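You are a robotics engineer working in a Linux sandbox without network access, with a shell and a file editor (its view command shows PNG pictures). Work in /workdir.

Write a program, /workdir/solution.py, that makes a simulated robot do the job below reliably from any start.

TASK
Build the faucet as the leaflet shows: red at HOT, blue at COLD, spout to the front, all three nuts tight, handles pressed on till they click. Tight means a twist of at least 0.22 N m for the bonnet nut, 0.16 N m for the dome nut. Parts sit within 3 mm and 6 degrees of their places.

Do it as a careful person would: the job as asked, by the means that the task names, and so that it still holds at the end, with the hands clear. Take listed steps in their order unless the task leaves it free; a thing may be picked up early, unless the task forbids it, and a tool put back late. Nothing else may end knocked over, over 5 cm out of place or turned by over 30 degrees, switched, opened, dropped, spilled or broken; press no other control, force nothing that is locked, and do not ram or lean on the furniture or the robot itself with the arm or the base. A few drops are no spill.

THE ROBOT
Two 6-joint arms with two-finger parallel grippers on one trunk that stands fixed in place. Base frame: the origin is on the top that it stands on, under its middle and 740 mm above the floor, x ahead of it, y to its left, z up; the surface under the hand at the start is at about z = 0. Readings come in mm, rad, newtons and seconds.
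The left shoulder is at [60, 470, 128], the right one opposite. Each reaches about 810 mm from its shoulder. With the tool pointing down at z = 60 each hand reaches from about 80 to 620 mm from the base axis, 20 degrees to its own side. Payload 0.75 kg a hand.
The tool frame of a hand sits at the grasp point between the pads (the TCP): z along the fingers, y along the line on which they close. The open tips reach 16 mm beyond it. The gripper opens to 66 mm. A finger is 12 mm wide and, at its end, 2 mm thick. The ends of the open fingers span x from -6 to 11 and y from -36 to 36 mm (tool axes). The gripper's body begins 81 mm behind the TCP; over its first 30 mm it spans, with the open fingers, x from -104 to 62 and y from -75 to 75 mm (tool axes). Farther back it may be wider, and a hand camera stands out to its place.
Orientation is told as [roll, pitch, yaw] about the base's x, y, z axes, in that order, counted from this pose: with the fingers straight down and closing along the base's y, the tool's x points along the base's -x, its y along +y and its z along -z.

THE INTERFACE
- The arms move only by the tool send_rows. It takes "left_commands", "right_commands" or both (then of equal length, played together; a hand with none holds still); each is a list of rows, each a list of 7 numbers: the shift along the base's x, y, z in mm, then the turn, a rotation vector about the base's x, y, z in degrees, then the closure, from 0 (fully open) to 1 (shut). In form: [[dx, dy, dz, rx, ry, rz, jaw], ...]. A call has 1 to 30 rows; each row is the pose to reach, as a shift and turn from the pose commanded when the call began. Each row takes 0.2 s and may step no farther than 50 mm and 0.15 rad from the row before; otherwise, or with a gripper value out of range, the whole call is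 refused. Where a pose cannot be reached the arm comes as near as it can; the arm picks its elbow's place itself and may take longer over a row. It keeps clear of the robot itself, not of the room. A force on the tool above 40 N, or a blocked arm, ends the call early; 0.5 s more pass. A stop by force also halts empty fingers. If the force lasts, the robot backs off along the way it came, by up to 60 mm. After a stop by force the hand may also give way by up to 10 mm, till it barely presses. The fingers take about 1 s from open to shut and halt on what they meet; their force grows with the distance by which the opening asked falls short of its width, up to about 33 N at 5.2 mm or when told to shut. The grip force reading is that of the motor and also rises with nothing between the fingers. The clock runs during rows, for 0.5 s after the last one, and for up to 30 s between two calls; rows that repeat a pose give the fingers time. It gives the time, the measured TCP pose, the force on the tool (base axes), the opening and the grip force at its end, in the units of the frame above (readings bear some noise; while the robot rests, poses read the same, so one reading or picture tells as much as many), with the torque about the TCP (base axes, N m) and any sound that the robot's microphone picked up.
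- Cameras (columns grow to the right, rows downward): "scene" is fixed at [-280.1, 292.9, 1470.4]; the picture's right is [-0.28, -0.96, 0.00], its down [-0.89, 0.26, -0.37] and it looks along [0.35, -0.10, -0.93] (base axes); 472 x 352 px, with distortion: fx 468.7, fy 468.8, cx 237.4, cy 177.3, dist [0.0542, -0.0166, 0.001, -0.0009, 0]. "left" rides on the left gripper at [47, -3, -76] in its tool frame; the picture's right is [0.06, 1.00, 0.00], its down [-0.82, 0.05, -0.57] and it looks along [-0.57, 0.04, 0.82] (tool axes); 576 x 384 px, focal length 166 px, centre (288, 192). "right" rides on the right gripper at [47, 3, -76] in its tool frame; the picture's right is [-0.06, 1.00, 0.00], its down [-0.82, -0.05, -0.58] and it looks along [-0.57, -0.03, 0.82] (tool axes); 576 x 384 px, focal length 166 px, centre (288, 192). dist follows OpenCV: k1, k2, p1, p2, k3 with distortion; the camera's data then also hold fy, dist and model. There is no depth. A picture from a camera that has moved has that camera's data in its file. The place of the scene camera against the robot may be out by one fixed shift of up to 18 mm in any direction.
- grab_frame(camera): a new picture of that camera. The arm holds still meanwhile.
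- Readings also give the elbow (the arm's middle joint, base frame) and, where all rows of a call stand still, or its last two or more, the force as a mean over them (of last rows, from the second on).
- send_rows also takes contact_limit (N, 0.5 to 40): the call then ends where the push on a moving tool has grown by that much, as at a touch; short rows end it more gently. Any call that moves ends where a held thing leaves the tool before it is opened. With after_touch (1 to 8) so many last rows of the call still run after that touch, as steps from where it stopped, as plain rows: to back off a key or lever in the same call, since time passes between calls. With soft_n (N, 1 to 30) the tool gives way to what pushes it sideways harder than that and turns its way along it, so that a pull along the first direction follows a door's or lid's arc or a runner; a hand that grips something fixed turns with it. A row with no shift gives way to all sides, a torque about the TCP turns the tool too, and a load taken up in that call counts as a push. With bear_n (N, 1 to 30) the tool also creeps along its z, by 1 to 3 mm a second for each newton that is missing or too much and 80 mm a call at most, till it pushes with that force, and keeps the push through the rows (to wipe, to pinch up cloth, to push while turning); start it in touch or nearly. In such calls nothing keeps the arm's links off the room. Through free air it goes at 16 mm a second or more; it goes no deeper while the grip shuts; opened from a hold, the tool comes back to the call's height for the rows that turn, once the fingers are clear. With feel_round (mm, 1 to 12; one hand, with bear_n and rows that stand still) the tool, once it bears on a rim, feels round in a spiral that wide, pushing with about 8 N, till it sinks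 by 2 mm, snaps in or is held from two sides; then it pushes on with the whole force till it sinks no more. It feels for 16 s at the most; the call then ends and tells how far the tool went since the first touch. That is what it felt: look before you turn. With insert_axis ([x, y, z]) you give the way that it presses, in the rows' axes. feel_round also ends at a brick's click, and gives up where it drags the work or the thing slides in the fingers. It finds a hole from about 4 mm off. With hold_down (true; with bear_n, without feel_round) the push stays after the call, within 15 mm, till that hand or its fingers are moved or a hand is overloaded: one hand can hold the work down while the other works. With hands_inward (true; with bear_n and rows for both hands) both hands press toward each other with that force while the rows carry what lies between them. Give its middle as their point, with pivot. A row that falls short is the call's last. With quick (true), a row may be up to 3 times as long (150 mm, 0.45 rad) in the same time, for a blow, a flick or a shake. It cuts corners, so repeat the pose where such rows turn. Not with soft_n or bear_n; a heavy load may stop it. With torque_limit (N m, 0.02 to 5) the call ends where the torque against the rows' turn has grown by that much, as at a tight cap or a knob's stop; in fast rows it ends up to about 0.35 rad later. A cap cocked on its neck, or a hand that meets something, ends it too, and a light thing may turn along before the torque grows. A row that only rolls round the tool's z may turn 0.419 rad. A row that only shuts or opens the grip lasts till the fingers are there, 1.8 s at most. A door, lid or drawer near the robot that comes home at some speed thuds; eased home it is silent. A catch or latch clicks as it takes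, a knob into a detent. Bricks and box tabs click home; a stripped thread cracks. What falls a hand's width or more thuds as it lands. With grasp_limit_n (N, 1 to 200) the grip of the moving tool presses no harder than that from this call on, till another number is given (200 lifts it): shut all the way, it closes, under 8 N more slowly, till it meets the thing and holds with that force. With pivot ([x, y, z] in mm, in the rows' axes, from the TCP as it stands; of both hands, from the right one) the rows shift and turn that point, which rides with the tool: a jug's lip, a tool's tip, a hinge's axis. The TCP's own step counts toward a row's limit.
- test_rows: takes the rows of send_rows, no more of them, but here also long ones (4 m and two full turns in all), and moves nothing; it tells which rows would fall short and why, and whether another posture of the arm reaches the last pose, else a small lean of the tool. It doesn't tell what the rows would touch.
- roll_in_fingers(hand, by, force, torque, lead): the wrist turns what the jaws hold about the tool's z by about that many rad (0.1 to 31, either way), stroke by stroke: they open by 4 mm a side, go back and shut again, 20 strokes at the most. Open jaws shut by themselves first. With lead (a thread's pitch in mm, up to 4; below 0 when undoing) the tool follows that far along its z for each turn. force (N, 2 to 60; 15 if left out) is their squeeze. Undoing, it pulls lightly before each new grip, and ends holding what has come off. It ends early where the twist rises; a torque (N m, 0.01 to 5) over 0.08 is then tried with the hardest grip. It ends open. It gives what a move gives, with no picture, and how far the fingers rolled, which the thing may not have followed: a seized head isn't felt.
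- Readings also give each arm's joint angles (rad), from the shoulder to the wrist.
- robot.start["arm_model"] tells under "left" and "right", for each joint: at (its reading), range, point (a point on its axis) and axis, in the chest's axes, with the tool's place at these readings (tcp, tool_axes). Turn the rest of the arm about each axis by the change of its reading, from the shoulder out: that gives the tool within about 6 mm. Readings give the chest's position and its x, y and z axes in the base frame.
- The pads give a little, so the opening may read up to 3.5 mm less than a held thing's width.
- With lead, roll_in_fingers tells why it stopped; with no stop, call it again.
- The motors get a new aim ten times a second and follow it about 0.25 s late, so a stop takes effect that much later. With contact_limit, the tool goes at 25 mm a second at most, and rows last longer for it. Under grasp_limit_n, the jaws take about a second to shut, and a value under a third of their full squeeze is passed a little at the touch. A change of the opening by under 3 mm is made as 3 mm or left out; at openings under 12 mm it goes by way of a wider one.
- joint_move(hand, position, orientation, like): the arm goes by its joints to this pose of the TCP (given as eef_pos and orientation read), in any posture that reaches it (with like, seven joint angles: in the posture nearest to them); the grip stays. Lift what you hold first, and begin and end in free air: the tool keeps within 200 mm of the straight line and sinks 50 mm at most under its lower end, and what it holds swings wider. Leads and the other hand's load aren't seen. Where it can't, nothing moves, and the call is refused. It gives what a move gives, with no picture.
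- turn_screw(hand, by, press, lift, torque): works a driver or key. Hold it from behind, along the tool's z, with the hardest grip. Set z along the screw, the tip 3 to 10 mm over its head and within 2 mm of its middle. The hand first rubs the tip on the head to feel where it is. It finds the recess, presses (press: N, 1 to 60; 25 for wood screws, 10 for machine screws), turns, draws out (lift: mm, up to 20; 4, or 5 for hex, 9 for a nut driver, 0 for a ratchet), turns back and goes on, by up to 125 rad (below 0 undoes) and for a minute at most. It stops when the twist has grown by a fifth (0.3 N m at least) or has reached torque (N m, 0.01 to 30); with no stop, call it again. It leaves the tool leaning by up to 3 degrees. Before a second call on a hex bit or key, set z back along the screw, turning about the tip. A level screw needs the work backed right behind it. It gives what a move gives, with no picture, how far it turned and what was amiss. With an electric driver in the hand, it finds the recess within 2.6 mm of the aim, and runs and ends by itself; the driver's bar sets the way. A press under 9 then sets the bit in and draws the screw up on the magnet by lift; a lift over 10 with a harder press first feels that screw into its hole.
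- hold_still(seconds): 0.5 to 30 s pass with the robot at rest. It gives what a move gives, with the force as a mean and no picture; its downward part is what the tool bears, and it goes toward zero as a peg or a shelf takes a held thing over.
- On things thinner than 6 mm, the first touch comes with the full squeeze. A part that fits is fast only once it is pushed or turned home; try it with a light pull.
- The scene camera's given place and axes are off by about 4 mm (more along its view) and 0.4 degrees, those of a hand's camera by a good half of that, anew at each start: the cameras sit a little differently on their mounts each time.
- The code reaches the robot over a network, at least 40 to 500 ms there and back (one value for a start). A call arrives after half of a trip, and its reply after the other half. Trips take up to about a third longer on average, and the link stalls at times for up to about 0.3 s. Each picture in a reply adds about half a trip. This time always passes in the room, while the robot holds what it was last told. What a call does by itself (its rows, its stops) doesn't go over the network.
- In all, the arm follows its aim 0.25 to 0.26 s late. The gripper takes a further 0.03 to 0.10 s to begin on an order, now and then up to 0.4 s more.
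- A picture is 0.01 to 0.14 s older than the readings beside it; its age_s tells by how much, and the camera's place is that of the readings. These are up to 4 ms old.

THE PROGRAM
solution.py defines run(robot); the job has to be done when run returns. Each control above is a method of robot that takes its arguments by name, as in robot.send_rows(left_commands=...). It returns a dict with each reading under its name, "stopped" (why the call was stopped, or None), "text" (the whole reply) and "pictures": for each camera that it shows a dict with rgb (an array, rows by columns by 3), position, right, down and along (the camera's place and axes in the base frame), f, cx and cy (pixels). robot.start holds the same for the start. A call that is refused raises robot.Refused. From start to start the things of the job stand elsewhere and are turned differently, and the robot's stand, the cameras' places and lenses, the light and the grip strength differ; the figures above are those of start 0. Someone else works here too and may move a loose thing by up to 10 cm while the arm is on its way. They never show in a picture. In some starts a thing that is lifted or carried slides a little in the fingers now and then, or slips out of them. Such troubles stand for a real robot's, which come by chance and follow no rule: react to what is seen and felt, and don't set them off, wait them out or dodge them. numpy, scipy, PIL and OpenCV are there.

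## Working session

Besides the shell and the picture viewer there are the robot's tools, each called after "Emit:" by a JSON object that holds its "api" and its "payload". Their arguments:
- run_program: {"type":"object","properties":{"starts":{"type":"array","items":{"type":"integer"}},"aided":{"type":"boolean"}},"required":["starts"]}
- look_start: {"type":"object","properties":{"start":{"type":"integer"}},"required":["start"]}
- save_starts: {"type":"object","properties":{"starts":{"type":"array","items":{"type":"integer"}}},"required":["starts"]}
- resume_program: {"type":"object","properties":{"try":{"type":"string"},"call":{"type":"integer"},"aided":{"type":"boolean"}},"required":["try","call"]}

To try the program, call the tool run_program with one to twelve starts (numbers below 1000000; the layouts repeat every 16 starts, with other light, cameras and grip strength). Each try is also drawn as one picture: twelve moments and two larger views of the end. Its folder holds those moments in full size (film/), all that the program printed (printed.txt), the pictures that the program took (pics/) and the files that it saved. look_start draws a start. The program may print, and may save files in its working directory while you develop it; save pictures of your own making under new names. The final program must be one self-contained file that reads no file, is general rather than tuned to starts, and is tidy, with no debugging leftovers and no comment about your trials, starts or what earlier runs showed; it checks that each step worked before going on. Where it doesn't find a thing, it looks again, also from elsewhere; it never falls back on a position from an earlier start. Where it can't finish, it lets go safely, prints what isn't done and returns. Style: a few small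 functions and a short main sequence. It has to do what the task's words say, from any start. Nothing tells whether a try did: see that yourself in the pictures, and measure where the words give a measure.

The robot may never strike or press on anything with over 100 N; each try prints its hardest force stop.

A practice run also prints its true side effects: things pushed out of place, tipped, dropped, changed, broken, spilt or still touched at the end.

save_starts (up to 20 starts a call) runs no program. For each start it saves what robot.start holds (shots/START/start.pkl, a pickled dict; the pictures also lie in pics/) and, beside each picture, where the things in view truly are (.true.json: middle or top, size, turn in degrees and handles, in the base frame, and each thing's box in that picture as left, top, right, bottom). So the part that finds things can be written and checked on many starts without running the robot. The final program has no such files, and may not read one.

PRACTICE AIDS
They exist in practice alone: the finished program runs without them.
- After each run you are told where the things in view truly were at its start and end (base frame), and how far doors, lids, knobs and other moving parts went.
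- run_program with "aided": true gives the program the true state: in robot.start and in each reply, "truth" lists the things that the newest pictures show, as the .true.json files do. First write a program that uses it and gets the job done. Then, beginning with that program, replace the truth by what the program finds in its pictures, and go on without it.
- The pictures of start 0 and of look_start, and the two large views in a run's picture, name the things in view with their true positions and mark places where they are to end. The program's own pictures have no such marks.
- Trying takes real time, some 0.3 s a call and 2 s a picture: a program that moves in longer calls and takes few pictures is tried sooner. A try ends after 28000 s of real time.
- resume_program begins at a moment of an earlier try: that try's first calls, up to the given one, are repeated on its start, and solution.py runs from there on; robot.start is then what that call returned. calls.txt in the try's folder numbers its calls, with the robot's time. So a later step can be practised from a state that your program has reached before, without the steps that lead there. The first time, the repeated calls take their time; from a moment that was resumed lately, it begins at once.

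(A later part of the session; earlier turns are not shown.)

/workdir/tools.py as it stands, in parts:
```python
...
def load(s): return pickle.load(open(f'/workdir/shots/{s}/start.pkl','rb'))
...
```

```bash
cd /workdir; cat src/e_plan.py src/f_watch.py rec.py
```

```text
# ---------------------------------------------------------------- planning

TIP = 17.0
# Cross-sections of a finger: tool z, back and front x, inner and outer distance from its pad.
FINGER_LEVELS = np.array([(-70, -22, 24, 5, 42), (-45, -28, 28, 4, 24), (-20, -19, 18, 1, 19), (0, -8, 14, 0, 9), (TIP, -3, 8, 0, 2)])
HAND_BOXES = [((-20, 20), (-75, 75), (-98, -75)), ((30, 62), (-9, 9), (-90, -72)), ((-120, -35), (-22, 22), (-135, -95))]


@lru_cache(64)
def hand_points(gap):
    """Points on the hand, in its tool frame, each with the room that it needs."""
    rows = []
    for z in (TIP, 12, 6, 0, -8, -16, -25, -35, -45, -57, -70):
        back, front, inner, outer = (np.interp(z, FINGER_LEVELS[:, 0], column) for column in FINGER_LEVELS[:, 1:].T)
        rows += [(x, sign * (gap / 2 + out), z, 1 + (TIP - z) / 15)
                 for x in (back, (back + front) / 2, front) for out in (inner, outer) for sign in (-1, 1)]
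    for xs, ys, zs in HAND_BOXES:
        xs, ys = (np.linspace(low, high, int((high - low) / 20) + 2) for low, high in (xs, ys))
        rows += [(x, y, z, 8) for x in xs for y in ys for z in zs]
    return np.array(rows + [(0, 0, z, 48) for z in (-135, -170, -HAND_LENGTH)])


def posture(side, pose):
    """The joint angles for a tool pose, or None where the arm cannot take it."""
    q = inverse(side, pose)
    return q if within_limits(q) and q[2] > STRETCHED else None


def room_around(world, side, postures, gap, held=None):
    """For each posture, the room that is left at each point of the arm and of what it holds."""
    hand = hand_points(round(gap))
    if held:
        skin = apply(held.pose, held.shape.points[::len(held.shape.points) // 80])
        hand = np.vstack([hand, np.column_stack([skin, np.ones(len(skin))])])
    tools = np.array([forward(side, q) for q in postures])
    elbows = SHOULDERS[side] + np.array([turn_z(q[0]) @ turn_y(q[1]) @ UPPER_ARM for q in postures])[:, None]
    wrists = (tools[:, :3, 3] - HAND_LENGTH * tools[:, :3, 2])[:, None]
    points = np.concatenate([hand[:, :3] @ np.swapaxes(tools[:, :3, :3], 1, 2) + tools[:, None, :3, 3],
                             elbows + np.linspace(0, 0.85, 6)[:, None] * (wrists - elbows),
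                             elbows + np.array([[0.15], [0.3], [0.45]]) * (SHOULDERS[side] - elbows)], axis=1)
    return np.minimum(world.depth(points), points[..., 2]) - np.r_[hand[:, 3], np.full(9, 45)]


def tilt(axis):
    """The angle between a direction and the upright."""
    return np.arccos(np.clip(axis[2], -1, 1))


def awkwardness(world, side, routes, gap):
    """For each list of tool poses, how tight, far out and slanted it is; infinite where it cannot be done."""
    costs = np.full(len(routes), np.inf)
    postures = [[posture(side, pose) for pose in route] for route in routes]
    able = [k for k, route in enumerate(postures) if all(q is not None for q in route)]
    if able:
        postures = np.array([postures[k] for k in able])
        room = room_around(world, side, postures.reshape(-1, 6), gap).reshape(len(able), -1)
        stretch = np.maximum(1 - postures[..., 2].min(1), 0) ** 2
        slant = np.array([tilt(-routes[k][0][:3, 2]) for k in able])
        costs[able] = np.sqrt(np.exp(-np.maximum(room, 0) / 3).sum(1)) + 8 * stretch + 4 * slant + 3 * slant ** 2
        costs[able] += np.where(room.min(1) > 0, 0, np.inf)
    return costs


def easiest(world, routes, gap, drawbacks=0):
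    """The arm and the route, of those given, that need the least effort."""
    options = [(cost + 0.12 * np.abs(inverse(arm.side, route[0]) - arm.planned).sum(), arm, route) for arm in world.arms
               for cost, route in zip(awkwardness(world, arm.side, routes, gap) + drawbacks, routes)]
    cost, arm, route = min(options, key=lambda option: option[0])
    if cost == np.inf:
        raise Trouble("no hand can get there")
    return arm, route


def upright_tools(at):
    return [frame(at, turn_z(yaw) @ DOWN) for yaw in np.radians(range(0, 360, 15))]


def backed(pose, by):
    """The tool pose drawn back along its fingers."""
    return pose @ frame(-by * UP)


@dataclass
class Kind:
    """How a kind of part is recognised, gripped and put on."""
    least_score: float  # what its edges and paints must reach in a picture
    pinch: tuple        # the point of it that goes between the pads
    width: float        # its width there
    held_gap: float     # what the opening reads with it held
    clear: float        # its foot's height on the base: free of all that stands up,
    entry: float        # where the close fit begins,
    caught: float       # where it can no longer fall off,
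    home: float         # and in its place
    top: tuple          # the height of its top and the opening with which the fingertips press there
    turns: int = 24     # in how many turns about its axis it is right
    torque: float = 0.0


KINDS = {
    "cartridge": Kind(0.17, (0, 0, 27), 16, 14.4, 75, 75, 67, 60, (49, 0)),
    "bonnet nut": Kind(0.5, (0, 0, 9), 34, 32.4, 109, 85, 74, 66, (16, 22), torque=0.32),
    "bell cover": Kind(0.5, (0, 0, 13), 46, 43, 109, 74, 65, 60, (28, 25)),
    "bearing ring": Kind(0.55, (0, 0, 2), 39, 37.3, 126, 115, 80, 66, (4, 29)),
    "spout": Kind(0.4, (72, 0, 34), 16, 14.2, 126, 115, 101, 70, (43, 28), 1),
    "dome nut": Kind(0.5, (0, 0, 8.5), 39, 37.3, 126, 126, 124, 113.5, (22, 0), torque=0.26),
    "handle": Kind(0.42, (0, 0, 11), 32, 27, 109, 109, 100, 92, (26, 5), 4),
}


def kind_of(name):
    return KINDS[name.removeprefix("hot ").removeprefix("cold ")]


def grasps(part):
    """Tool poses in the part's frame, in groups that differ only by the part's symmetry, each with its drawback."""
    kind = kind_of(part.name)
    if part.name == "spout":
        for roll, pitch, flip, reach in itertools.product(range(-120, 121, 15), (-25, 0, 25), (0, np.pi), (TIP, 9)):
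            axes = turn(np.radians(roll) * PIPE) @ turn_y(np.radians(pitch)) @ turn_z(flip) @ DOWN
            yield [frame(kind.pinch, axes) @ frame((reach - TIP) * UP)], (TIP - reach) / 10
        return
    first = heading(part.pose[2, :2]) if abs(part.axis[2]) < 0.9 else 0
    spins = np.arange(kind.turns) * 2 * np.pi / kind.turns + (np.pi / 4 if kind.turns == 4 else first)
    for pitch, lower in itertools.product(range(-165, 181, 15), (0, 19) if "cartridge" in part.name else (0,)):
        tilted = frame(kind.pinch - lower * UP, turn_y(np.radians(pitch)) @ DOWN) @ frame((5 - TIP) * UP)
        yield [frame(axes=turn_z(spin)) @ tilted for spin in spins], lower / 10


@dataclass
class Grip:
    arm: Arm
    tool: np.ndarray
    opening: float
    cost: float


def off_the_floor(world, tool, opening):
    """The tool pose, raised a little where its fingertips would come too near the table or the board."""
    tips = apply(tool, hand_points(round(opening))[:24, :3])
    floor = BOARD_TOP * (world.board.distance(tips * [1, 1, 0] + 6 * UP) < 2)
    return shifted(tool, np.clip(3.5 - (tips[:, 2] - floor).min(), 0, 4) * UP)


def grips(world, part, lift=45.0):
    """The best grip on a part for each arm and each group of grasps that has one."""
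    kind, found = kind_of(part.name), {}
    tools = [(number, part.pose @ grasp, drawback) for number, (group, drawback) in enumerate(grasps(part)) for grasp in group]
    tools = [(number, tool, drawback) for number, tool, drawback in tools
             if tool[2, 2] < -0.3 and (abs(tool[2, 1]) < 0.3 or part.name == "spout")]
    for arm, margin in itertools.product(world.arms, (24, 16, 10)):
        opening = min(kind.width + margin, OPEN)
        untried = [(number, off_the_floor(world, tool, opening), drawback) for number, tool, drawback in tools
                   if (arm.side, number) not in found and posture(arm.side, tool) is not None]
        routes = [[tool, backed(tool, 20), backed(tool, 50), shifted(tool, lift * UP)] for _, tool, _ in untried]
        for (number, tool, drawback), cost in zip(untried, awkwardness(world, arm.side, routes, opening)):
            grip, key = Grip(arm, tool, opening, cost + drawback + 20 / margin), (arm.side, number)
            if grip.cost < (found[key].cost if key in found else np.inf):
                found[key] = grip
    return found


@dataclass
class Move:
    """One carrying of a part: the grip at its start, the part at its end and the grip there."""
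    take: Grip
    goal: Thing
    put: Grip

    @property
    def cost(self):
        return self.take.cost + self.put.cost


def best_move(taking, goal, putting):
    moves = [Move(taking[key], goal, putting[key]) for key in taking if key in putting]
    return min(moves, key=lambda move: move.cost, default=None)


def free_places(world, part):
    """The part as it could be set down on open stretches of the table, in its present attitude."""
    spots = plane_grid([140, -120, 5], [0, 20, 0], [20, 0, 0], 27, 18).reshape(-1, 3)
    merit = np.minimum(world.depth(spots), 65) - 0.05 * np.linalg.norm(spots - [250, 0, 0], axis=1)
    for _ in range(8):
        spot = spots[merit.argmax()]
        merit[np.linalg.norm(spots - spot, axis=1) < 70] = -np.inf
        for yaw in range(0, 360, 360 if part.axis[2] > 0.99 and part.name != "spout" else 45):
            axes = turn_z(np.radians(yaw)) @ part.pose[:3, :3]
            at = (spot - axes @ kind_of(part.name).pinch) * [1, 1, 0] - (part.shape.points @ axes[2]).min() * UP
            if world.depth(apply(frame(at, axes), part.shape.points[::9])).min() > 12:
                yield part.moved(frame(at, axes))


def plan_move(world, part, goal):
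    """The next move that brings a part to its goal on the base: straight there, or by way of a better place."""
    kind, rest = kind_of(part.name), world.without(part)
    caught = goal.moved(shifted(goal.pose, (kind.caught - kind.home) * UP))
    taking = grips(world, part)
    putting = {key: grip for key, grip in grips(rest.holding(caught), caught, kind.clear - kind.caught + 12).items()
               if apply(np.linalg.inv(grip.tool), caught.at)[0] < 20}
    direct = best_move(taking, goal, putting)
    options = [(direct.cost, direct)] if direct else []
    if not direct or direct.cost > 10:
        for place in free_places(rest, part):
            there = grips(rest.holding(place), place)
            first, second = best_move(taking, place, there), best_move(there, goal, putting)
            if first and second:
                options.append((first.cost + second.cost - 3, first))
    if not options:
        raise Trouble(f"no hand can bring the {part.name} to its place")
    return min(options, key=lambda option: option[0])[1]


def above(side, pose, height):
    """The posture at a height over a pose, drawn in as far as the arm needs."""
    pose = shifted(pose, max(height - pose[2, 3], 0) * UP)
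    wrist = pose[:3, 3] - HAND_LENGTH * pose[:3, 2] - SHOULDERS[side]
    farthest = np.sqrt(max(597 ** 2 - wrist[2] ** 2, 1))
    return inverse(side, shifted(pose, min(farthest / np.hypot(*wrist[:2]) - 1, 0) * wrist * [1, 1, 0]))


def plan_path(world, arm, pose, held=None):
    """Postures that lead to a pose clear of all things, as low as that allows."""
    start, end, best = arm.planned, inverse(arm.side, pose), (-np.inf, None)
    middle = inverse(arm.side, PARKED[arm.side])
    for via, height in itertools.product(([], [np.r_[(start[0] + end[0]) / 2, middle[1:5], (start[5] + end[5]) / 2]]),
                                         (0, 110, 150, 190, 240, 300)):
        stops = [start, above(arm.side, arm.goal, height), *via, above(arm.side, pose, height), end]
        if all(np.all((q > JOINT_LOW - 0.1) & (q < JOINT_HIGH + 0.1)) for q in stops[1:]):
            legs = [joint_path(arm.side, a, b) + [b] for a, b in zip(stops, stops[1:]) if np.abs(b - a).max() > 1e-3]
            path = [q for leg in legs for q in leg] or [end]
            checked = [start, *(q for a, b in zip([start] + path, path) for q in ((a + b) / 2, b))]
            room = room_around(world, arm.side, checked, max(arm.gap, OPEN * (1 - arm.closure)), held).min(1)
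            places = np.array([forward(arm.side, q)[:3, 3] for q in checked])
            wanted = np.min([room[k] - 1 + 0.2 * np.linalg.norm(places - places[k], axis=1) for k in (0, -1)], axis=0)
            spare = (room - np.minimum(wanted, 18)).min()
            if spare >= 0:
                return path
            if room.min() >= min(0, room[0] - 1, room[-1] - 1):
                best = max(best, (spare, path), key=lambda pair: pair[0])
    if best[1] is None:
        raise Trouble("the arm's way is blocked")
    return best[1]


# -------------------------------------------------------- moving and looking

def must(stop):
    if stop:
        raise Trouble(stop)


def park(world, arm):
    if np.abs(arm.goal - PARKED[arm.side]).max() > 0.5:
        must(arm.follow(plan_path(world, arm, PARKED[arm.side])))


def travel(world, arm, pose, held=None):
    """Takes one hand to a pose, with the other one out of its way."""
    for other in world.arms:
        if other is not arm:
            park(world, other)
    must(arm.follow(plan_path(world, arm, pose, held)))


def is_sure(part):
    return np.prod(part.score) > kind_of(part.name).least_score


def look_from(world, point, back, height, earlier=()):
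    """Takes a view of a point from a free place above it and to one side, away from earlier views."""
    poses = [tool @ frame(axes=turn_y(pitch)) @ frame((back, 0, -height)) for tool in upright_tools(point) for pitch in (0, -0.35)]
    eyes = [apply(pose, world.arms[0].mount[:3, 3]) for pose in poses]
    hidden = np.array([world.depth(np.linspace(eye, point, 12)[:-4]).min() < 3 for eye in eyes])
    known = np.array([sum(max(1 - np.linalg.norm(eye - view.eye) / 150, 0) for view in earlier) for eye in eyes])
    arm, (pose,) = easiest(world, [[pose] for pose in poses], OPEN, hidden + 2 * known)
    arm.closure = 0.0
    travel(world, arm, pose)
    return arm.look()


def add_parts(world, name, views, count=1, **where):
    """Enters so many parts of a name as the views show for sure. Returns them."""
    found = []
    for part in world.candidates(name, views, **where):
        if len(found) < count and is_sure(part) and all(np.linalg.norm(part.middle - other.middle) > 25 for other in found):
            found.append(part)
    world.loose += found
    return found


def search(world, name):
    """Looks for a part: round where it was last known, then all over the table."""
    views, near = [], world.last_seen.get(name)
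    for _ in range(0 if near is None else 3):
        views.append(look_from(world, near * [1, 1, 0], 20, 170, views))
        if len(views) > 1 and add_parts(world, name, views, near=near, reach=170):
            return
    for arm in world.arms:
        arm.closure = 0.0
        for stop in TOURS[arm.side]:
            travel(world, arm, hand_pose(*stop))
            views.append(arm.look())
        if add_parts(world, name, views):
            return
    raise Lost(f"the {name} is nowhere to be seen")


def see_loose(world, part, views):
    """The part as fitted to near views of it."""
    others, upright = world.things, abs(part.axis[2]) > 0.99
    spin = not upright or kind_of(part.name).turns < 24
    guess = likeliest(part.name, spread_out(part.pose, 4, 2, (-3, 0, 3) if spin else (0,)), views, 400)
    lean = 0 if upright else 0.06
    fits = [fit(start, views, [3, 3, 1, lean, lean, 0.06 * spin], others) for start in (part, guess)]
    return best_rated(fits, views, others)


def best_rated(things, views, others):
    for thing in things:
        thing.score = rate(thing, views, others)
    return max(things, key=lambda thing: thing.score[0] ** 2 * thing.score[1])


def see_held(world, view, held):
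    """The held part, in the tool's frame, as a view shows it. It counts as tilted between the pads only if that is plain."""
    pinch, roll = frame((0, 0, TIP - 5)), 0.08 if held.name == "spout" else 0.003

    def best_fit(starts, lean):
        poses = [view.tool @ pinch @ frame((x, 0, z), turn_y(angle)) @ np.linalg.inv(pinch) @ held.pose for x, z, angle in starts]
        spread = [1.5, 0.2, 1.5, roll, lean, 0.02]
        return best_rated([fit(held.moved(pose), [view], spread, world.things, view.tool @ pinch) for pose in poses], [view], world.things)

    straight = best_fit([(0, 0, 0), (0, 4, 0)], 0.03 if held.name == "spout" else 0.004)
    tilted = best_fit(itertools.product((0,), (0, 4), (-0.3, -0.1, 0.1, 0.3)), 0.06)
    best = tilted if tilted.score[0] > straight.score[0] + 0.035 else straight
    trace("held", view, best)  #dev
    return best.moved(np.linalg.inv(view.tool) @ best.pose)


def watch_base(world, view, *others):
    """Refits the base to a view."""
    others = [*world.without(world.base).things, *others]
    base = fit(world.base, [view], [3, 3, 1.5, 0, 0, 0.02], others, reaches=(5, 3, 2, 1.2, 0.8))
    base.score = rate(base, [view], others)
    trace("base", view, base)  #dev
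    world.place_base(base)


def inspect(world, part):
    """Looks from the side at a part's place on the base. Returns the part as seen there."""
    kind, others = kind_of(part.name), world.without(part).things
    view = look_from(world, part.at + 15 * UP, 50, 75)
    watch_base(world, view)
    starts = [shifted(part.pose, lift * UP) for lift in np.arange(0, kind.entry - kind.home + 4, 4)]
    spread = [0.7, 0.7, 2, 0.02, 0.02, 0.1 * (kind.turns < 24)]
    seen = best_rated([fit(part.moved(start), [view], spread, others, frame(start[:3, 3])) for start in starts], [view], others)
    trace("inspect", view, seen)  #dev
    return seen




import pickle as _pk, time as _time, traceback as _tb
np.set_printoptions(precision=1,suppress=True,linewidth=200)
_REC=None
class Recorder:
    def __init__(s, robot):
        s.robot=robot; s.start=robot.start; s.Refused=robot.Refused; s.log=[]; s.notes=[]
    def __getattr__(s, name):
        def call(**kw):
            r=getattr(s.robot,name)(**kw); s.log.append((name,kw,{**r,'pictures':{k:{**p,'rgb':None} for k,p in r.get('pictures',{}).items()}}))
            if name=='send_rows':
                x=[l for l in r['text'].split('\n') if not l.startswith(('left','right','chest','t:'))]
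                if x: print(f'#{len(s.log)}  !!',*x)
            return r
        return call
    def seen(s,view): view.call=len(s.log); view.truth=s.log[-1][2].get('truth',[])
    def note(s,*a): s.notes.append((len(s.log),)+a)
    def dump(s): _pk.dump(dict(start=s.start,log=s.log,notes=s.notes),open('log.pkl','wb'))
def _true(view,th):
    n={'base':'faucet base','spout':'swivel spout'}.get(th.name,th.name)
    T=[t for t in view.truth if t['name']==n]
    if not T: return ''
    t=min(T,key=lambda t:np.linalg.norm(t['centre']-th.middle))
    return f" true-seen {t['centre']-th.middle} foot {t['foot_top_z'][0]:.0f} tilt {t['tilt']:.0f} yaw {t['yaw']:.0f}"
def trace(tag,*a):
    r=_REC; h=f'#{len(r.log)} {tag}:'
    if isinstance(a[0],View):
        v,th=a; r.note('fit',tag,v.call,th.name,th.pose.copy(),th.score)
        x=f" hand {apply(np.linalg.inv(v.tool),th.at)}" if tag=='held' else ''
        print(h,th.name,th.at,f'tilt {np.degrees(tilt(th.axis)):.0f} yaw {np.degrees(heading(th.pose[:3,0])):.1f} score %.2f/%.2f'%tuple(th.score)+x+_true(v,th))
    elif isinstance(a[0],Arm):
        m=a[0]; p,c=m.pose,m.goal
        print(h,p[:3,3],'miss',p[:3,3]-c[:3,3],'F',np.array(m.reading('contact_force')),'Tz %.2f q6 %.2f gap'%(m.reading('ft_torque')[2],m.joints[5]),m.gap,*(np.round(x,2) for x in a[1:]))
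    elif tag=='move':
        m=a[1]; print('\n'+h,a[0],m.take.arm.side,'cost %.1f'%m.cost,'at',m.take.tool[:3,3],'to',m.goal.at,'tilts %.0f %.0f'%tuple(np.degrees(tilt(-g.tool[:3,2])) for g in (m.take,m.put)),'cpu %.0f'%_time.process_time())
    elif tag=='survey':
        w=a[0]
        for m in w.arms: r.note('errors',m.side,m.errors.copy(),m.mount.copy())
        r.note('things',[(t.name,t.pose.copy()) for t in w.things])
        print(h,'base',w.base.at,[(t.name,round(float(np.prod(t.score)),2)) for t in w.loose])
    else: print(h,*a)
_run=run
def run(robot):
    global _REC
    _REC=Recorder(robot)
    try: _run(_REC)
    except Exception: print(_tb.format_exc())
    finally:
        import resource; print('peak MB',resource.getrusage(0).ru_maxrss//1024,'cpu %.0f'%_time.process_time()); _REC.dump()
```

```bash
cd /workdir; ls runs | tail -20; cat off.py stats.py f.sh sub.py mock.py
```

```text
010_start5
011_start5
012_start5
013_start5
014_start5
015_start5
016_start5
017_start5
019_start32
019_start33
019_start34
019_start36
019_start38
019_start39
019_start40
019_start41
019_start42
019_start44
019_start46
019_start47
"""offline helpers: rebuild Views from a run's log"""
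from lib import *
from tools import *
np.set_printoptions(precision=1,suppress=True,linewidth=200)
class FakeRobot:
    def __init__(s,start): s.start=start
def replay(run):
    D=pickle.load(open(f'/workdir/runs/{run}/log.pkl','rb'))
    rb=FakeRobot(D['start']); arms={s:Arm(rb,s) for s in('left','right')}
    for n in D['notes']:
        if n[1]=='errors':
            arms[n[2]].errors=n[3]
            if len(n)>4: arms[n[2]].mount=n[4]
    tags={n[0]-1:n[3] for n in D['notes'] if n[1]=='view'}
    views=[]; files=iter(sorted((p for p in glob.glob(f'/workdir/runs/{run}/pics/*.png') if int(p.split('/')[-1].split('_')[0])>0),key=lambda p:int(p.split('/')[-1].split('_')[0])))
    for i,(name,kw,r) in enumerate(D['log']):
        if name=='grab_frame':
            p=r['pictures'][kw['camera']]
            if p['rgb'] is None: p['rgb']=np.ascontiguousarray(cv2.imread(next(files))[...,::-1])
            if kw['camera']=='scene': continue
            a=arms[kw['camera']]; v=View(a,r['pictures'][a.side]); v.tag=tags.get(i,''); v.call=i+1; v.truth=r.get('truth'); views.append(v)
        elif name!='test_rows':
            for a in arms.values(): a.reply=r
    for a in arms.values():
        vs=[v for v in views if v.arm is a][:len(TOURS[a.side])]
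        if vs: a.table_tint=table_tint(vs)
    return D,arms,views
def crop(v,P,half,size=400,img=None):
    """undistorted virtual-camera crop centred on point P, upright; half = half width in mm"""
    P=np.array(P,float); z=unit(P-v.eye); x=unit(np.cross(z,UP)) if abs(z[2])<0.97 else unit(np.cross(z,-v.camera[:3,1])); y=np.cross(z,x)
    g=np.linspace(-half,half,size); G=P+g[None,:,None]*x+g[:,None,None]*y
    px=v.project(G).astype(np.float32)
    im=cv2.remap(v.rgb if img is None else img,px[...,0],px[...,1],cv2.INTER_CUBIC)
    def to(Q):
        d=np.asarray(Q,float)-v.eye; d=d*((P-v.eye)@z/(d@z))[...,None]+v.eye-P
        return (np.stack([d@x,d@y],-1)+half)/(2*half)*(size-1)
    return im,to
def overlay(v,shape,pose,P,half,size=450,col=(0,255,0)):
    im,to=crop(v,P,half,size); im=im.copy()
    eye=apply(np.linalg.inv(pose),v.eye); p,d=shape.edges(eye,1.5)
    st=np.geomspace(1.2,120,22); vis=(shape.distance(p[:,None]+unit(eye-p)[:,None]*st[:,None]).min(1)>-0.25)&(shape.distance(p)>-.4)
    for x,y in to(apply(pose,p[vis])): cv2.circle(im,(int(round(x)),int(round(y))),0,col,-1); cv2.circle(im,(int(round(x))+1,int(round(y))),0,col,-1)
    return im
TOURLOG={int(p.split('start')[1])%16:p.split('/')[-1] for p in glob.glob('/workdir/runs/00[89]_start*')}
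def true_pose(t):
    n={'faucet base':'base','swivel spout':'spout'}.get(t['name'],t['name'])
    if n not in SHAPES: return None
    c=t['centre']; z=t['foot_top_z'][0]; a=turn_z(np.radians(t['yaw']))
    if n=='spout':
        a=turn_z(np.radians(t['yaw']-90)); return Thing(n,frame(np.array([c[0],c[1],z])-a@[91,0,0],a))
    return Thing(n,frame([c[0],c[1],z],a))
COLS=np.array([(255,0,0),(0,0,255),(255,210,0),(170,170,170),(0,170,0),(70,30,0)],np.float32)
def paintim(p): return np.clip(p@COLS,0,255).astype(np.uint8)
def tourviews(s):
    D,arms,views=replay(TOURLOG[s])
    for a,(e,m) in zip((arms['left'],arms['right']),pickle.load(open(f'/workdir/cal/cal{s}.pkl','rb'))): a.errors=e; a.mount=m
    for v in views: v.locate()
    return arms,views
import re,glob,sys,collections,numpy as np
np.set_printoptions(precision=2,suppress=True,linewidth=200)
S=collections.defaultdict(list)
for f in sorted(sum((glob.glob(f'runs/{p}*/trace.txt') or glob.glob(f'runs/{p}*/printed.txt') for p in sys.argv[1:]),[])):
    for l in open(f,errors='ignore'):
        m=re.match(r'#(\d+) (\w+): ([a-z ]+) \[(.*?)\] tilt (\S+) yaw (\S+) score ([\d.]+)/([\d.]+).*?(?:true-seen \[(.*?)\] foot (\S+) tilt (\S+))?( yaw \S+)?$',l.strip())
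        if m and m[2] in('loose','inspect','held','base'):
            d=np.array(m[9].split(),float) if m[9] else np.full(3,np.nan)
            S[m[2],m[3].replace('hot ','').replace('cold ','')].append((float(m[7]),float(m[8]),np.hypot(*d[:2]),d[2],f.split('/')[1]+'#'+m[1],float(m[5]),float(m[11] or 'nan')))
for k in sorted(S):
    v=S[k]; a=np.array([x[:4] for x in v])
    print(k,len(v),'edge',np.percentile(a[:,0],[0,10,50]),'paint',np.percentile(a[:,1],[0,10,50]),'dz',np.nanpercentile(a[:,3],[0,50,100]).round(1))
    for x in sorted(v,key=lambda x:x[0])[:3]:
        if x[0]<0.6 and k[0]!='base': print('      ',x[4],x[0],x[1],'off %.1f dz %.1f'%x[2:4],'tilt',x[5:])
f () 
{ 
    grep -av "stops so far: [0-9]*, the hardest at [0-9]* N$" runs/019_start$1/printed.txt | awk -v a=$2 -v b=$3 '{n=substr($1,2)+0; if(substr($1,1,1)=="#") c=n; if(c>=a&&c<=b) print}' | cut -c1-${4:-170}
}
def sub(p,*pairs):
    p='/workdir/src/'+p; s=open(p).read()
    for a,b in zip(pairs[::2],pairs[1::2]):
        assert s.count(a)==1,(p,s.count(a),a); s=s.replace(a,b)
    open(p,'w').write(s)
def cut(p,start,end,new):
    p='/workdir/src/'+p; s=open(p).read(); a=s.index(start); b=s.index(end,a+1) if end else len(s)
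    open(p,'w').write(s[:a]+new+s[b:])
"""ideal robot without vision: smoke test of the motion code"""
import sys,pickle,numpy as np,time,solution as S
from solution import *
from tools import load
class Mock:
    class Refused(Exception): pass
    def __init__(s,n):
        s.start=load(n); s.r={k:v for k,v in s.start.items() if k!='pictures'}; s.t=0; s.calls=0; s.pics=0; s.name=None; s.turn=0
        s.cmd={a:hand_pose(s.r[a+'_eef_pos'],0,0,0) for a in('left','right')}; s.minroom=(99,)
    def send_rows(s,left_commands=None,right_commands=None,torque_limit=None):
        a='left' if left_commands else 'right'; rows=left_commands or right_commands; assert 1<=len(rows)<=30
        p0=prev=s.cmd[a]; stop=None
        for r in rows:
            p=frame(p0[:3,3]+r[:3],turn(np.radians(r[3:6]))@p0[:3,:3])
            assert np.linalg.norm((p-prev)[:3,3])<=50 and angle_between(p,prev)<=.15 and 0<=r[6]<=1
            q=inverse(a,p); assert np.all(q>JOINT_LOW-.11) and np.all(q<JOINT_HIGH+.11),q
            if torque_limit: s.turn+=angle_between(p,prev)
            prev=p
            if torque_limit and s.turn>19: stop='torque'; break
        s.cmd[a]=p; m=forward(a,inverse(a,p)+SAG)
        s.r[a+'_eef_pos']=m[:3,3]; s.r[a+'_orientation']=Rotation.from_matrix(m[:3,:3]@DOWN).as_euler('xyz')
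        s.r[a+'_finger_gap']=66*(1-r[6]) if r[6]<1 or not s.name else kind_of(s.name).held_gap
        if r[6]<1 and s.turn>19: s.turn=0
        s.r[a+'_ft_torque']=[0,0,.4*(s.turn>19)]
        s.t+=len(rows)*.2+.7; s.calls+=1
        return dict(s.r,stopped=stop,text='left snap')
    def grab_frame(s,camera):
        m=hand_pose(s.r[camera+'_eef_pos'],*np.degrees(s.r[camera+'_orientation']))@s.mount[camera]; s.pics+=1
        return dict(pictures={camera:dict(s.start['pictures'][camera],position=m[:3,3],right=m[:3,0],down=m[:3,1],along=m[:3,2])})
def good(t): t=t.moved(t.pose.copy()); t.score=(1,1); return t
def survey_(arms):
    W=pickle.load(open(f'/workdir/cal/world{n}.pkl','rb')); W.arms=arms; M.mount={a.side:a.mount for a in arms}
    for a in arms: a.swing(inverse(a.side,PARKED[a.side]))
    return W
def inspect_(w,p):
    look_from(w,p.at+15*UP,50,75); t=good(p); c=seen[id(p)]=seen.get(id(p),0)+1
    if c==1: t.pose[2,3]+=5*(kind_of(p.name).torque>0 or p.name=='spout')
    if c==3 and p.name=='spout': t.pose=t.pose@frame(axes=turn_z(.2))
    return t
def sl(w,p,v): M.name=p.name; return good(p)
S.survey=survey_; S.see_loose=sl; S.see_held=lambda w,v,h:h; S.watch_base=lambda *a:0; S.inspect=inspect_
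S.trace=lambda tag,*a:print(tag,end=' ') if tag=='drag' else None
for n in map(int,sys.argv[1:]):
    M=Mock(n); seen={}; t0=time.time(); S.run(M); print(n,'sim %.0f calls %d pics %d cpu %.0f'%(M.t,M.calls,M.pics,time.time()-t0),flush=True)
```

```bash
cd /workdir; cat > /tmp/keys.py <<'E'
import pickle,glob,collections
C=collections.Counter(); ex={}
for f in sorted(glob.glob('runs/019*/log.pkl')):
    D=pickle.load(open(f,'rb'))
    for i,(n,kw,r) in enumerate(D['log']):
        for k,v in r.items():
            C[(n,k)]+=1; ex.setdefault((n,k),(f,i+1,str(v)[:200]))
        if r.get('stopped'): C[('stop',r['stopped'][:60])]+=1; ex.setdefault(('stop',r['stopped'][:60]),(f,i+1,r['stopped']))
        if r.get('heard'): C[('heard',str(r['heard'])[:60])]+=1; ex.setdefault(('heard',str(r['heard'])[:60]),(f,i+1,''))
for k in sorted(C): print(k,C[k],ex[k])
E
./py /tmp/keys.py | cut -c1-330
```

```text
('grab_frame', 'pictures') 1301 ('runs/019_start32/log.pkl', 3, "{'left': {'position': array([301.4, 487.1, 334.2]), 'right': array([-0.0574,  0.9983,  0.0124]), 'down': array([0.917 , 0.0478, 0.396 ]), 'along': array([ 0.3948,  0.0341, -0.9182]), 'f': 165.8, 'cx':")
('grab_frame', 'stopped') 1301 ('runs/019_start32/log.pkl', 3, 'None')
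('grab_frame', 'taken') 1301 ('runs/019_start32/log.pkl', 3, '')
('grab_frame', 'text') 1301 ('runs/019_start32/log.pkl', 3, 'taken')
('grab_frame', 'truth') 1301 ('runs/019_start32/log.pkl', 3, "[{'name': 'faucet base', 'centre': [120.0, 200.0, 63.0], 'size': [300.0, 110.0, 126.0], 'yaw': 90.0, 'tilt': 0, 'foot_top_z': [0.0, 126.0]}, {'name': 'hot cartridge', 'centre': [197.0, 444.0, 24.0], '")
('heard', 'snap') 9 ('runs/019_start33/log.pkl', 692, '')
('heard', 'thud') 1 ('runs/019_start42/log.pkl', 480, '')
('send_rows', 'chest axes') 5306 ('runs/019_start32/log.pkl', 1, '[[1.0, 0.0, 0.0], [0.0, 1.0, 0.0], [0.0, 0.0, 1.0]]')
('send_rows', 'chest position') 5306 ('runs/019_start32/log.pkl', 1, '[-0.0, 0.0, 128.1]')
('send_rows', 'heard') 10 ('runs/019_start33/log.pkl', 692, 'snap')
('send_rows', 'left hand out of reach, approached as far as the arm can') 30 ('runs/019_start32/log.pkl', 44, "row 2 (row 2: the arm would meet the robot's body; short by 5.0 mm and 0.0 rad)")
('send_rows', "left joints allow a turn about the tool's z of") 4779 ('runs/019_start32/log.pkl', 2, '[2.967, -3.142]')
('send_rows', 'left_contact_force') 5306 ('runs/019_start32/log.pkl', 1, '[-0.5, 0.9, -1.1]')
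('send_rows', 'left_eef_pos') 5306 ('runs/019_start32/log.pkl', 1, '[253.8, 332.9, 349.9]')
('send_rows', 'left_elbow') 5306 ('runs/019_start32/log.pkl', 1, '[30.1, 491.2, 431.8]')
('send_rows', 'left_finger_gap') 5306 ('runs/019_start32/log.pkl', 1, '65.9')
('send_rows', 'left_ft_torque') 5306 ('runs/019_start32/log.pkl', 1, '[0.03, 0.02, 0.03]')
('send_rows', 'left_gripper_force') 5306 ('runs/019_start32/log.pkl', 1, '0.1')
('send_rows', 'left_joint angles') 5306 ('runs/019_start32/log.pkl', 1, '[0.614, -0.316, 0.0, 1.482, 0.002, 1.984, 0.616]')
('send_rows', 'left_mean force') 1515 ('runs/019_start32/log.pkl', 2, '[-0.19, -0.1, 1.92]')
('send_rows', 'left_orientation') 5306 ('runs/019_start32/log.pkl', 1, '[0.005, 0.009, 0.002]')
('send_rows', 'pictures') 5306 ('runs/019_start32/log.pkl', 1, '{}')
('send_rows', "right joints allow a turn about the tool's z of") 527 ('runs/019_start32/log.pkl', 1, '[2.793, -3.142]')
('send_rows', 'right_contact_force') 5306 ('runs/019_start32/log.pkl', 1, '[1.3, 0.3, -3.8]')
('send_rows', 'right_eef_pos') 5306 ('runs/019_start32/log.pkl', 1, '[350.9, -430.2, 272.9]')
('send_rows', 'right_elbow') 5306 ('runs/019_start32/log.pkl', 1, '[54.0, -470.9, 434.0]')
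('send_rows', 'right_finger_gap') 5306 ('runs/019_start32/log.pkl', 1, '65.9')
('send_rows', 'right_ft_torque') 5306 ('runs/019_start32/log.pkl', 1, '[0.08, -0.15, 0.03]')
('send_rows', 'right_gripper_force') 5306 ('runs/019_start32/log.pkl', 1, '0.1')
('send_rows', 'right_joint angles') 5306 ('runs/019_start32/log.pkl', 1, '[0.138, -0.215, 0.0, 1.656, -0.003, 1.691, 0.14]')
('send_rows', 'right_mean force') 1515 ('runs/019_start32/log.pkl', 2, '[1.06, -0.25, -2.98]')
('send_rows', 'right_orientation') 5306 ('runs/019_start32/log.pkl', 1, '[-0.004, -0.011, -0.002]')
('send_rows', 'stopped') 5306 ('runs/019_start32/log.pkl', 1, 'None')
('send_rows', 'stopped in row 10 (left hand)') 1 ('runs/019_start41/log.pkl', 213, 'the torque grew by the amount asked; the commanded pose is now the measured one')
('send_rows', 'stopped in row 11 (left hand)') 5 ('runs/019_start36/log.pkl', 204, 'the torque grew by the amount asked; the commanded pose is now the measured one')
('send_rows', 'stopped in row 12 (left hand)') 1 ('runs/019_start46/log.pkl', 235, 'the torque grew by the amount asked; the commanded pose is now the measured one')
('send_rows', 'stopped in row 13 (left hand)') 1 ('runs/019_start38/log.pkl', 345, 'the torque grew by the amount asked; the commanded pose is now the measured one')
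('send_rows', 'stopped in row 14 (left hand)') 2 ('runs/019_start41/log.pkl', 625, 'the torque grew by the amount asked; the commanded pose is now the measured one')
('send_rows', 'stopped in row 15 (left hand)') 2 ('runs/019_start34/log.pkl', 186, 'the torque grew by the amount asked; the commanded pose is now the measured one')
('send_rows', 'stopped in row 16 (left hand)') 1 ('runs/019_start42/log.pkl', 480, 'the held thing left the tool; the commanded pose is now the measured one')
('send_rows', 'stopped in row 17 (left hand)') 1 ('runs/019_start34/log.pkl', 262, 'the torque grew by the amount asked; the commanded pose is now the measured one')
('send_rows', 'stopped in row 18 (left hand)') 1 ('runs/019_start41/log.pkl', 310, 'the torque grew by the amount asked; the commanded pose is now the measured one')
('send_rows', 'stopped in row 19 (left hand)') 2 ('runs/019_start33/log.pkl', 262, 'the torque grew by the amount asked; the commanded pose is now the measured one')
('send_rows', 'stopped in row 2 (left hand)') 10 ('runs/019_start41/log.pkl', 794, 'the force on the tool passed its limit at 44 N (the readings are from after the stop); the commanded pose is now the measured one')
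('send_rows', 'stopped in row 20 (left hand)') 1 ('runs/019_start36/log.pkl', 288, 'the torque grew by the amount asked; the commanded pose is now the measured one')
('send_rows', 'stopped in row 23 (left hand)') 1 ('runs/019_start42/log.pkl', 333, 'the torque grew by the amount asked; the commanded pose is now the measured one')
('send_rows', 'stopped in row 29 (left hand)') 1 ('runs/019_start39/log.pkl', 296, 'the torque grew by the amount asked; the commanded pose is now the measured one')
('send_rows', 'stopped in row 3 (left hand)') 11 ('runs/019_start41/log.pkl', 832, 'the force on the tool passed its limit at 42 N (the readings are from after the stop); the commanded pose is now the measured one')
('send_rows', 'stopped in row 4 (left hand)') 7 ('runs/019_start34/log.pkl', 434, 'the force on the tool passed its limit at 41 N (the readings are from after the stop); the commanded pose is now the measured one')
('send_rows', 'stopped in row 5 (left hand)') 1 ('runs/019_start42/log.pkl', 357, 'the held thing left the tool; the commanded pose is now the measured one')
('send_rows', 'stopped in row 6 (left hand)') 4 ('runs/019_start33/log.pkl', 324, 'the held thing left the tool; the commanded pose is now the measured one')
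('send_rows', 'stopped in row 7 (left hand)') 3 ('runs/019_start32/log.pkl', 157, 'the force on the tool passed its limit at 40 N (the readings are from after the stop); the commanded pose is now the measured one')
('send_rows', 'stopped in row 8 (left hand)') 1 ('runs/019_start44/log.pkl', 574, 'the torque grew by the amount asked; the commanded pose is now the measured one')
('send_rows', 'stopped in row 9 (left hand)') 1 ('runs/019_start33/log.pkl', 166, 'the torque grew by the amount asked; the commanded pose is now the measured one')
('send_rows', 'stops so far') 674 ('runs/019_start32/log.pkl', 157, '1, the hardest at 40 N')
('send_rows', 't') 5306 ('runs/019_start32/log.pkl', 1, '1.6')
('send_rows', 'text') 5306 ('runs/019_start32/log.pkl', 1, 't: 1.6\nleft_eef_pos: [253.8, 332.9, 349.9]\nleft_orientation: [0.005, 0.009, 0.002]\nleft_contact_force: [-0.5, 0.9, -1.1]\nleft_ft_torque: [0.03, 0.02, 0.03]\nleft_finger_gap: 65.9\nleft_gripper_force: 0.')
('send_rows', 'truth') 5306 ('runs/019_start32/log.pkl', 1, "[{'name': 'faucet base', 'centre': [120.0, 200.0, 63.0], 'size': [300.0, 110.0, 126.0], 'yaw': 90.0, 'tilt': 0, 'foot_top_z': [0.0, 126.0]}, {'name': 'hot cartridge', 'centre': [197.0, 444.0, 24.0], '")
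('stop', 'stopped in row 10 (left hand): the torque grew by the amount') 1 ('runs/019_start41/log.pkl', 213, 'stopped in row 10 (left hand): the torque grew by the amount asked; the commanded pose is now the measured one')
('stop', 'stopped in row 11 (left hand): the torque grew by the amount') 5 ('runs/019_start36/log.pkl', 204, 'stopped in row 11 (left hand): the torque grew by the amount asked; the commanded pose is now the measured one')
('stop', 'stopped in row 12 (left hand): the torque grew by the amount') 1 ('runs/019_start46/log.pkl', 235, 'stopped in row 12 (left hand): the torque grew by the amount asked; the commanded pose is now the measured one')
('stop', 'stopped in row 13 (left hand): the torque grew by the amount') 1 ('runs/019_start38/log.pkl', 345, 'stopped in row 13 (left hand): the torque grew by the amount asked; the commanded pose is now the measured one')
('stop', 'stopped in row 14 (left hand): the torque grew by the amount') 2 ('runs/019_start41/log.pkl', 625, 'stopped in row 14 (left hand): the torque grew by the amount asked; the commanded pose is now the measured one')
('stop', 'stopped in row 15 (left hand): the torque grew by the amount') 2 ('runs/019_start34/log.pkl', 186, 'stopped in row 15 (left hand): the torque grew by the amount asked; the commanded pose is now the measured one')
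('stop', 'stopped in row 16 (left hand): the held thing left the tool;') 1 ('runs/019_start42/log.pkl', 480, 'stopped in row 16 (left hand): the held thing left the tool; the commanded pose is now the measured one')
('stop', 'stopped in row 17 (left hand): the torque grew by the amount') 1 ('runs/019_start34/log.pkl', 262, 'stopped in row 17 (left hand): the torque grew by the amount asked; the commanded pose is now the measured one')
('stop', 'stopped in row 18 (left hand): the torque grew by the amount') 1 ('runs/019_start41/log.pkl', 310, 'stopped in row 18 (left hand): the torque grew by the amount asked; the commanded pose is now the measured one')
('stop', 'stopped in row 19 (left hand): the torque grew by the amount') 2 ('runs/019_start33/log.pkl', 262, 'stopped in row 19 (left hand): the torque grew by the amount asked; the commanded pose is now the measured one')
('stop', 'stopped in row 2 (left hand): the force on the tool passed i') 10 ('runs/019_start41/log.pkl', 794, 'stopped in row 2 (left hand): the force on the tool passed its limit at 44 N (the readings are from after the stop); the commanded pose is now the measured one')
('stop', 'stopped in row 20 (left hand): the torque grew by the amount') 1 ('runs/019_start36/log.pkl', 288, 'stopped in row 20 (left hand): the torque grew by the amount asked; the commanded pose is now the measured one')
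('stop', 'stopped in row 23 (left hand): the torque grew by the amount') 1 ('runs/019_start42/log.pkl', 333, 'stopped in row 23 (left hand): the torque grew by the amount asked; the commanded pose is now the measured one')
('stop', 'stopped in row 29 (left hand): the torque grew by the amount') 1 ('runs/019_start39/log.pkl', 296, 'stopped in row 29 (left hand): the torque grew by the amount asked; the commanded pose is now the measured one')
('stop', 'stopped in row 3 (left hand): the force on the tool passed i') 11 ('runs/019_start41/log.pkl', 832, 'stopped in row 3 (left hand): the force on the tool passed its limit at 42 N (the readings are from after the stop); the commanded pose is now the measured one')
('stop', 'stopped in row 4 (left hand): the force on the tool passed i') 7 ('runs/019_start34/log.pkl', 434, 'stopped in row 4 (left hand): the force on the tool passed its limit at 41 N (the readings are from after the stop); the commanded pose is now the measured one')
('stop', 'stopped in row 5 (left hand): the held thing left the tool; ') 1 ('runs/019_start42/log.pkl', 357, 'stopped in row 5 (left hand): the held thing left the tool; the commanded pose is now the measured one')
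('stop', 'stopped in row 6 (left hand): the held thing left the tool; ') 1 ('runs/019_start33/log.pkl', 324, 'stopped in row 6 (left hand): the held thing left the tool; the commanded pose is now the measured one')
('stop', 'stopped in row 6 (left hand): the torque grew by the amount ') 3 ('runs/019_start34/log.pkl', 578, 'stopped in row 6 (left hand): the torque grew by the amount asked; the commanded pose is now the measured one')
('stop', 'stopped in row 7 (left hand): the force on the tool passed i') 1 ('runs/019_start32/log.pkl', 157, 'stopped in row 7 (left hand): the force on the tool passed its limit at 40 N (the readings are from after the stop); the commanded pose is now the measured one')
('stop', 'stopped in row 7 (left hand): the torque grew by the amount ') 2 ('runs/019_start33/log.pkl', 618, 'stopped in row 7 (left hand): the torque grew by the amount asked; the commanded pose is now the measured one')
('stop', 'stopped in row 8 (left hand): the torque grew by the amount ') 1 ('runs/019_start44/log.pkl', 574, 'stopped in row 8 (left hand): the torque grew by the amount asked; the commanded pose is now the measured one')
('stop', 'stopped in row 9 (left hand): the torque grew by the amount ') 1 ('runs/019_start33/log.pkl', 166, 'stopped in row 9 (left hand): the torque grew by the amount asked; the commanded pose is now the measured one')
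```

```bash
cd /workdir; cat > /tmp/keys.py <<'E'
import pickle,glob,collections
for f in sorted(glob.glob('runs/0[01]*/log.pkl')):
    if '019' in f: continue
    try: D=pickle.load(open(f,'rb'))
    except Exception as e: continue
    n=0
    for i,x in enumerate(D['log']):
        if x[0]=='test_rows' and n<3: print(f,i,x[1],{k:v for k,v in x[2].items() if k!='pictures'}); n+=1
D=pickle.load(open('runs/019_start32/log.pkl','rb'))
for i,(n,kw,r) in enumerate(D['log']):
    for k in r:
        if 'out of reach' in k: print(i+1,r['left_eef_pos'],r['left_orientation'],r['left_joint angles'],r[k][:200])
E
./py /tmp/keys.py | cut -c1-400; du -sh runs; df -h /workdir | tail -1
```

```text
1.8G	runs
/dev/vda        252G  3.5G   78G   5% /Traceback (most recent call last):
  File "/tmp/keys.py", line 7, in <module>
    for i,x in enumerate(D['log']):
                         ~^^^^^^^
TypeError: list indices must be integers or slices, not str
```

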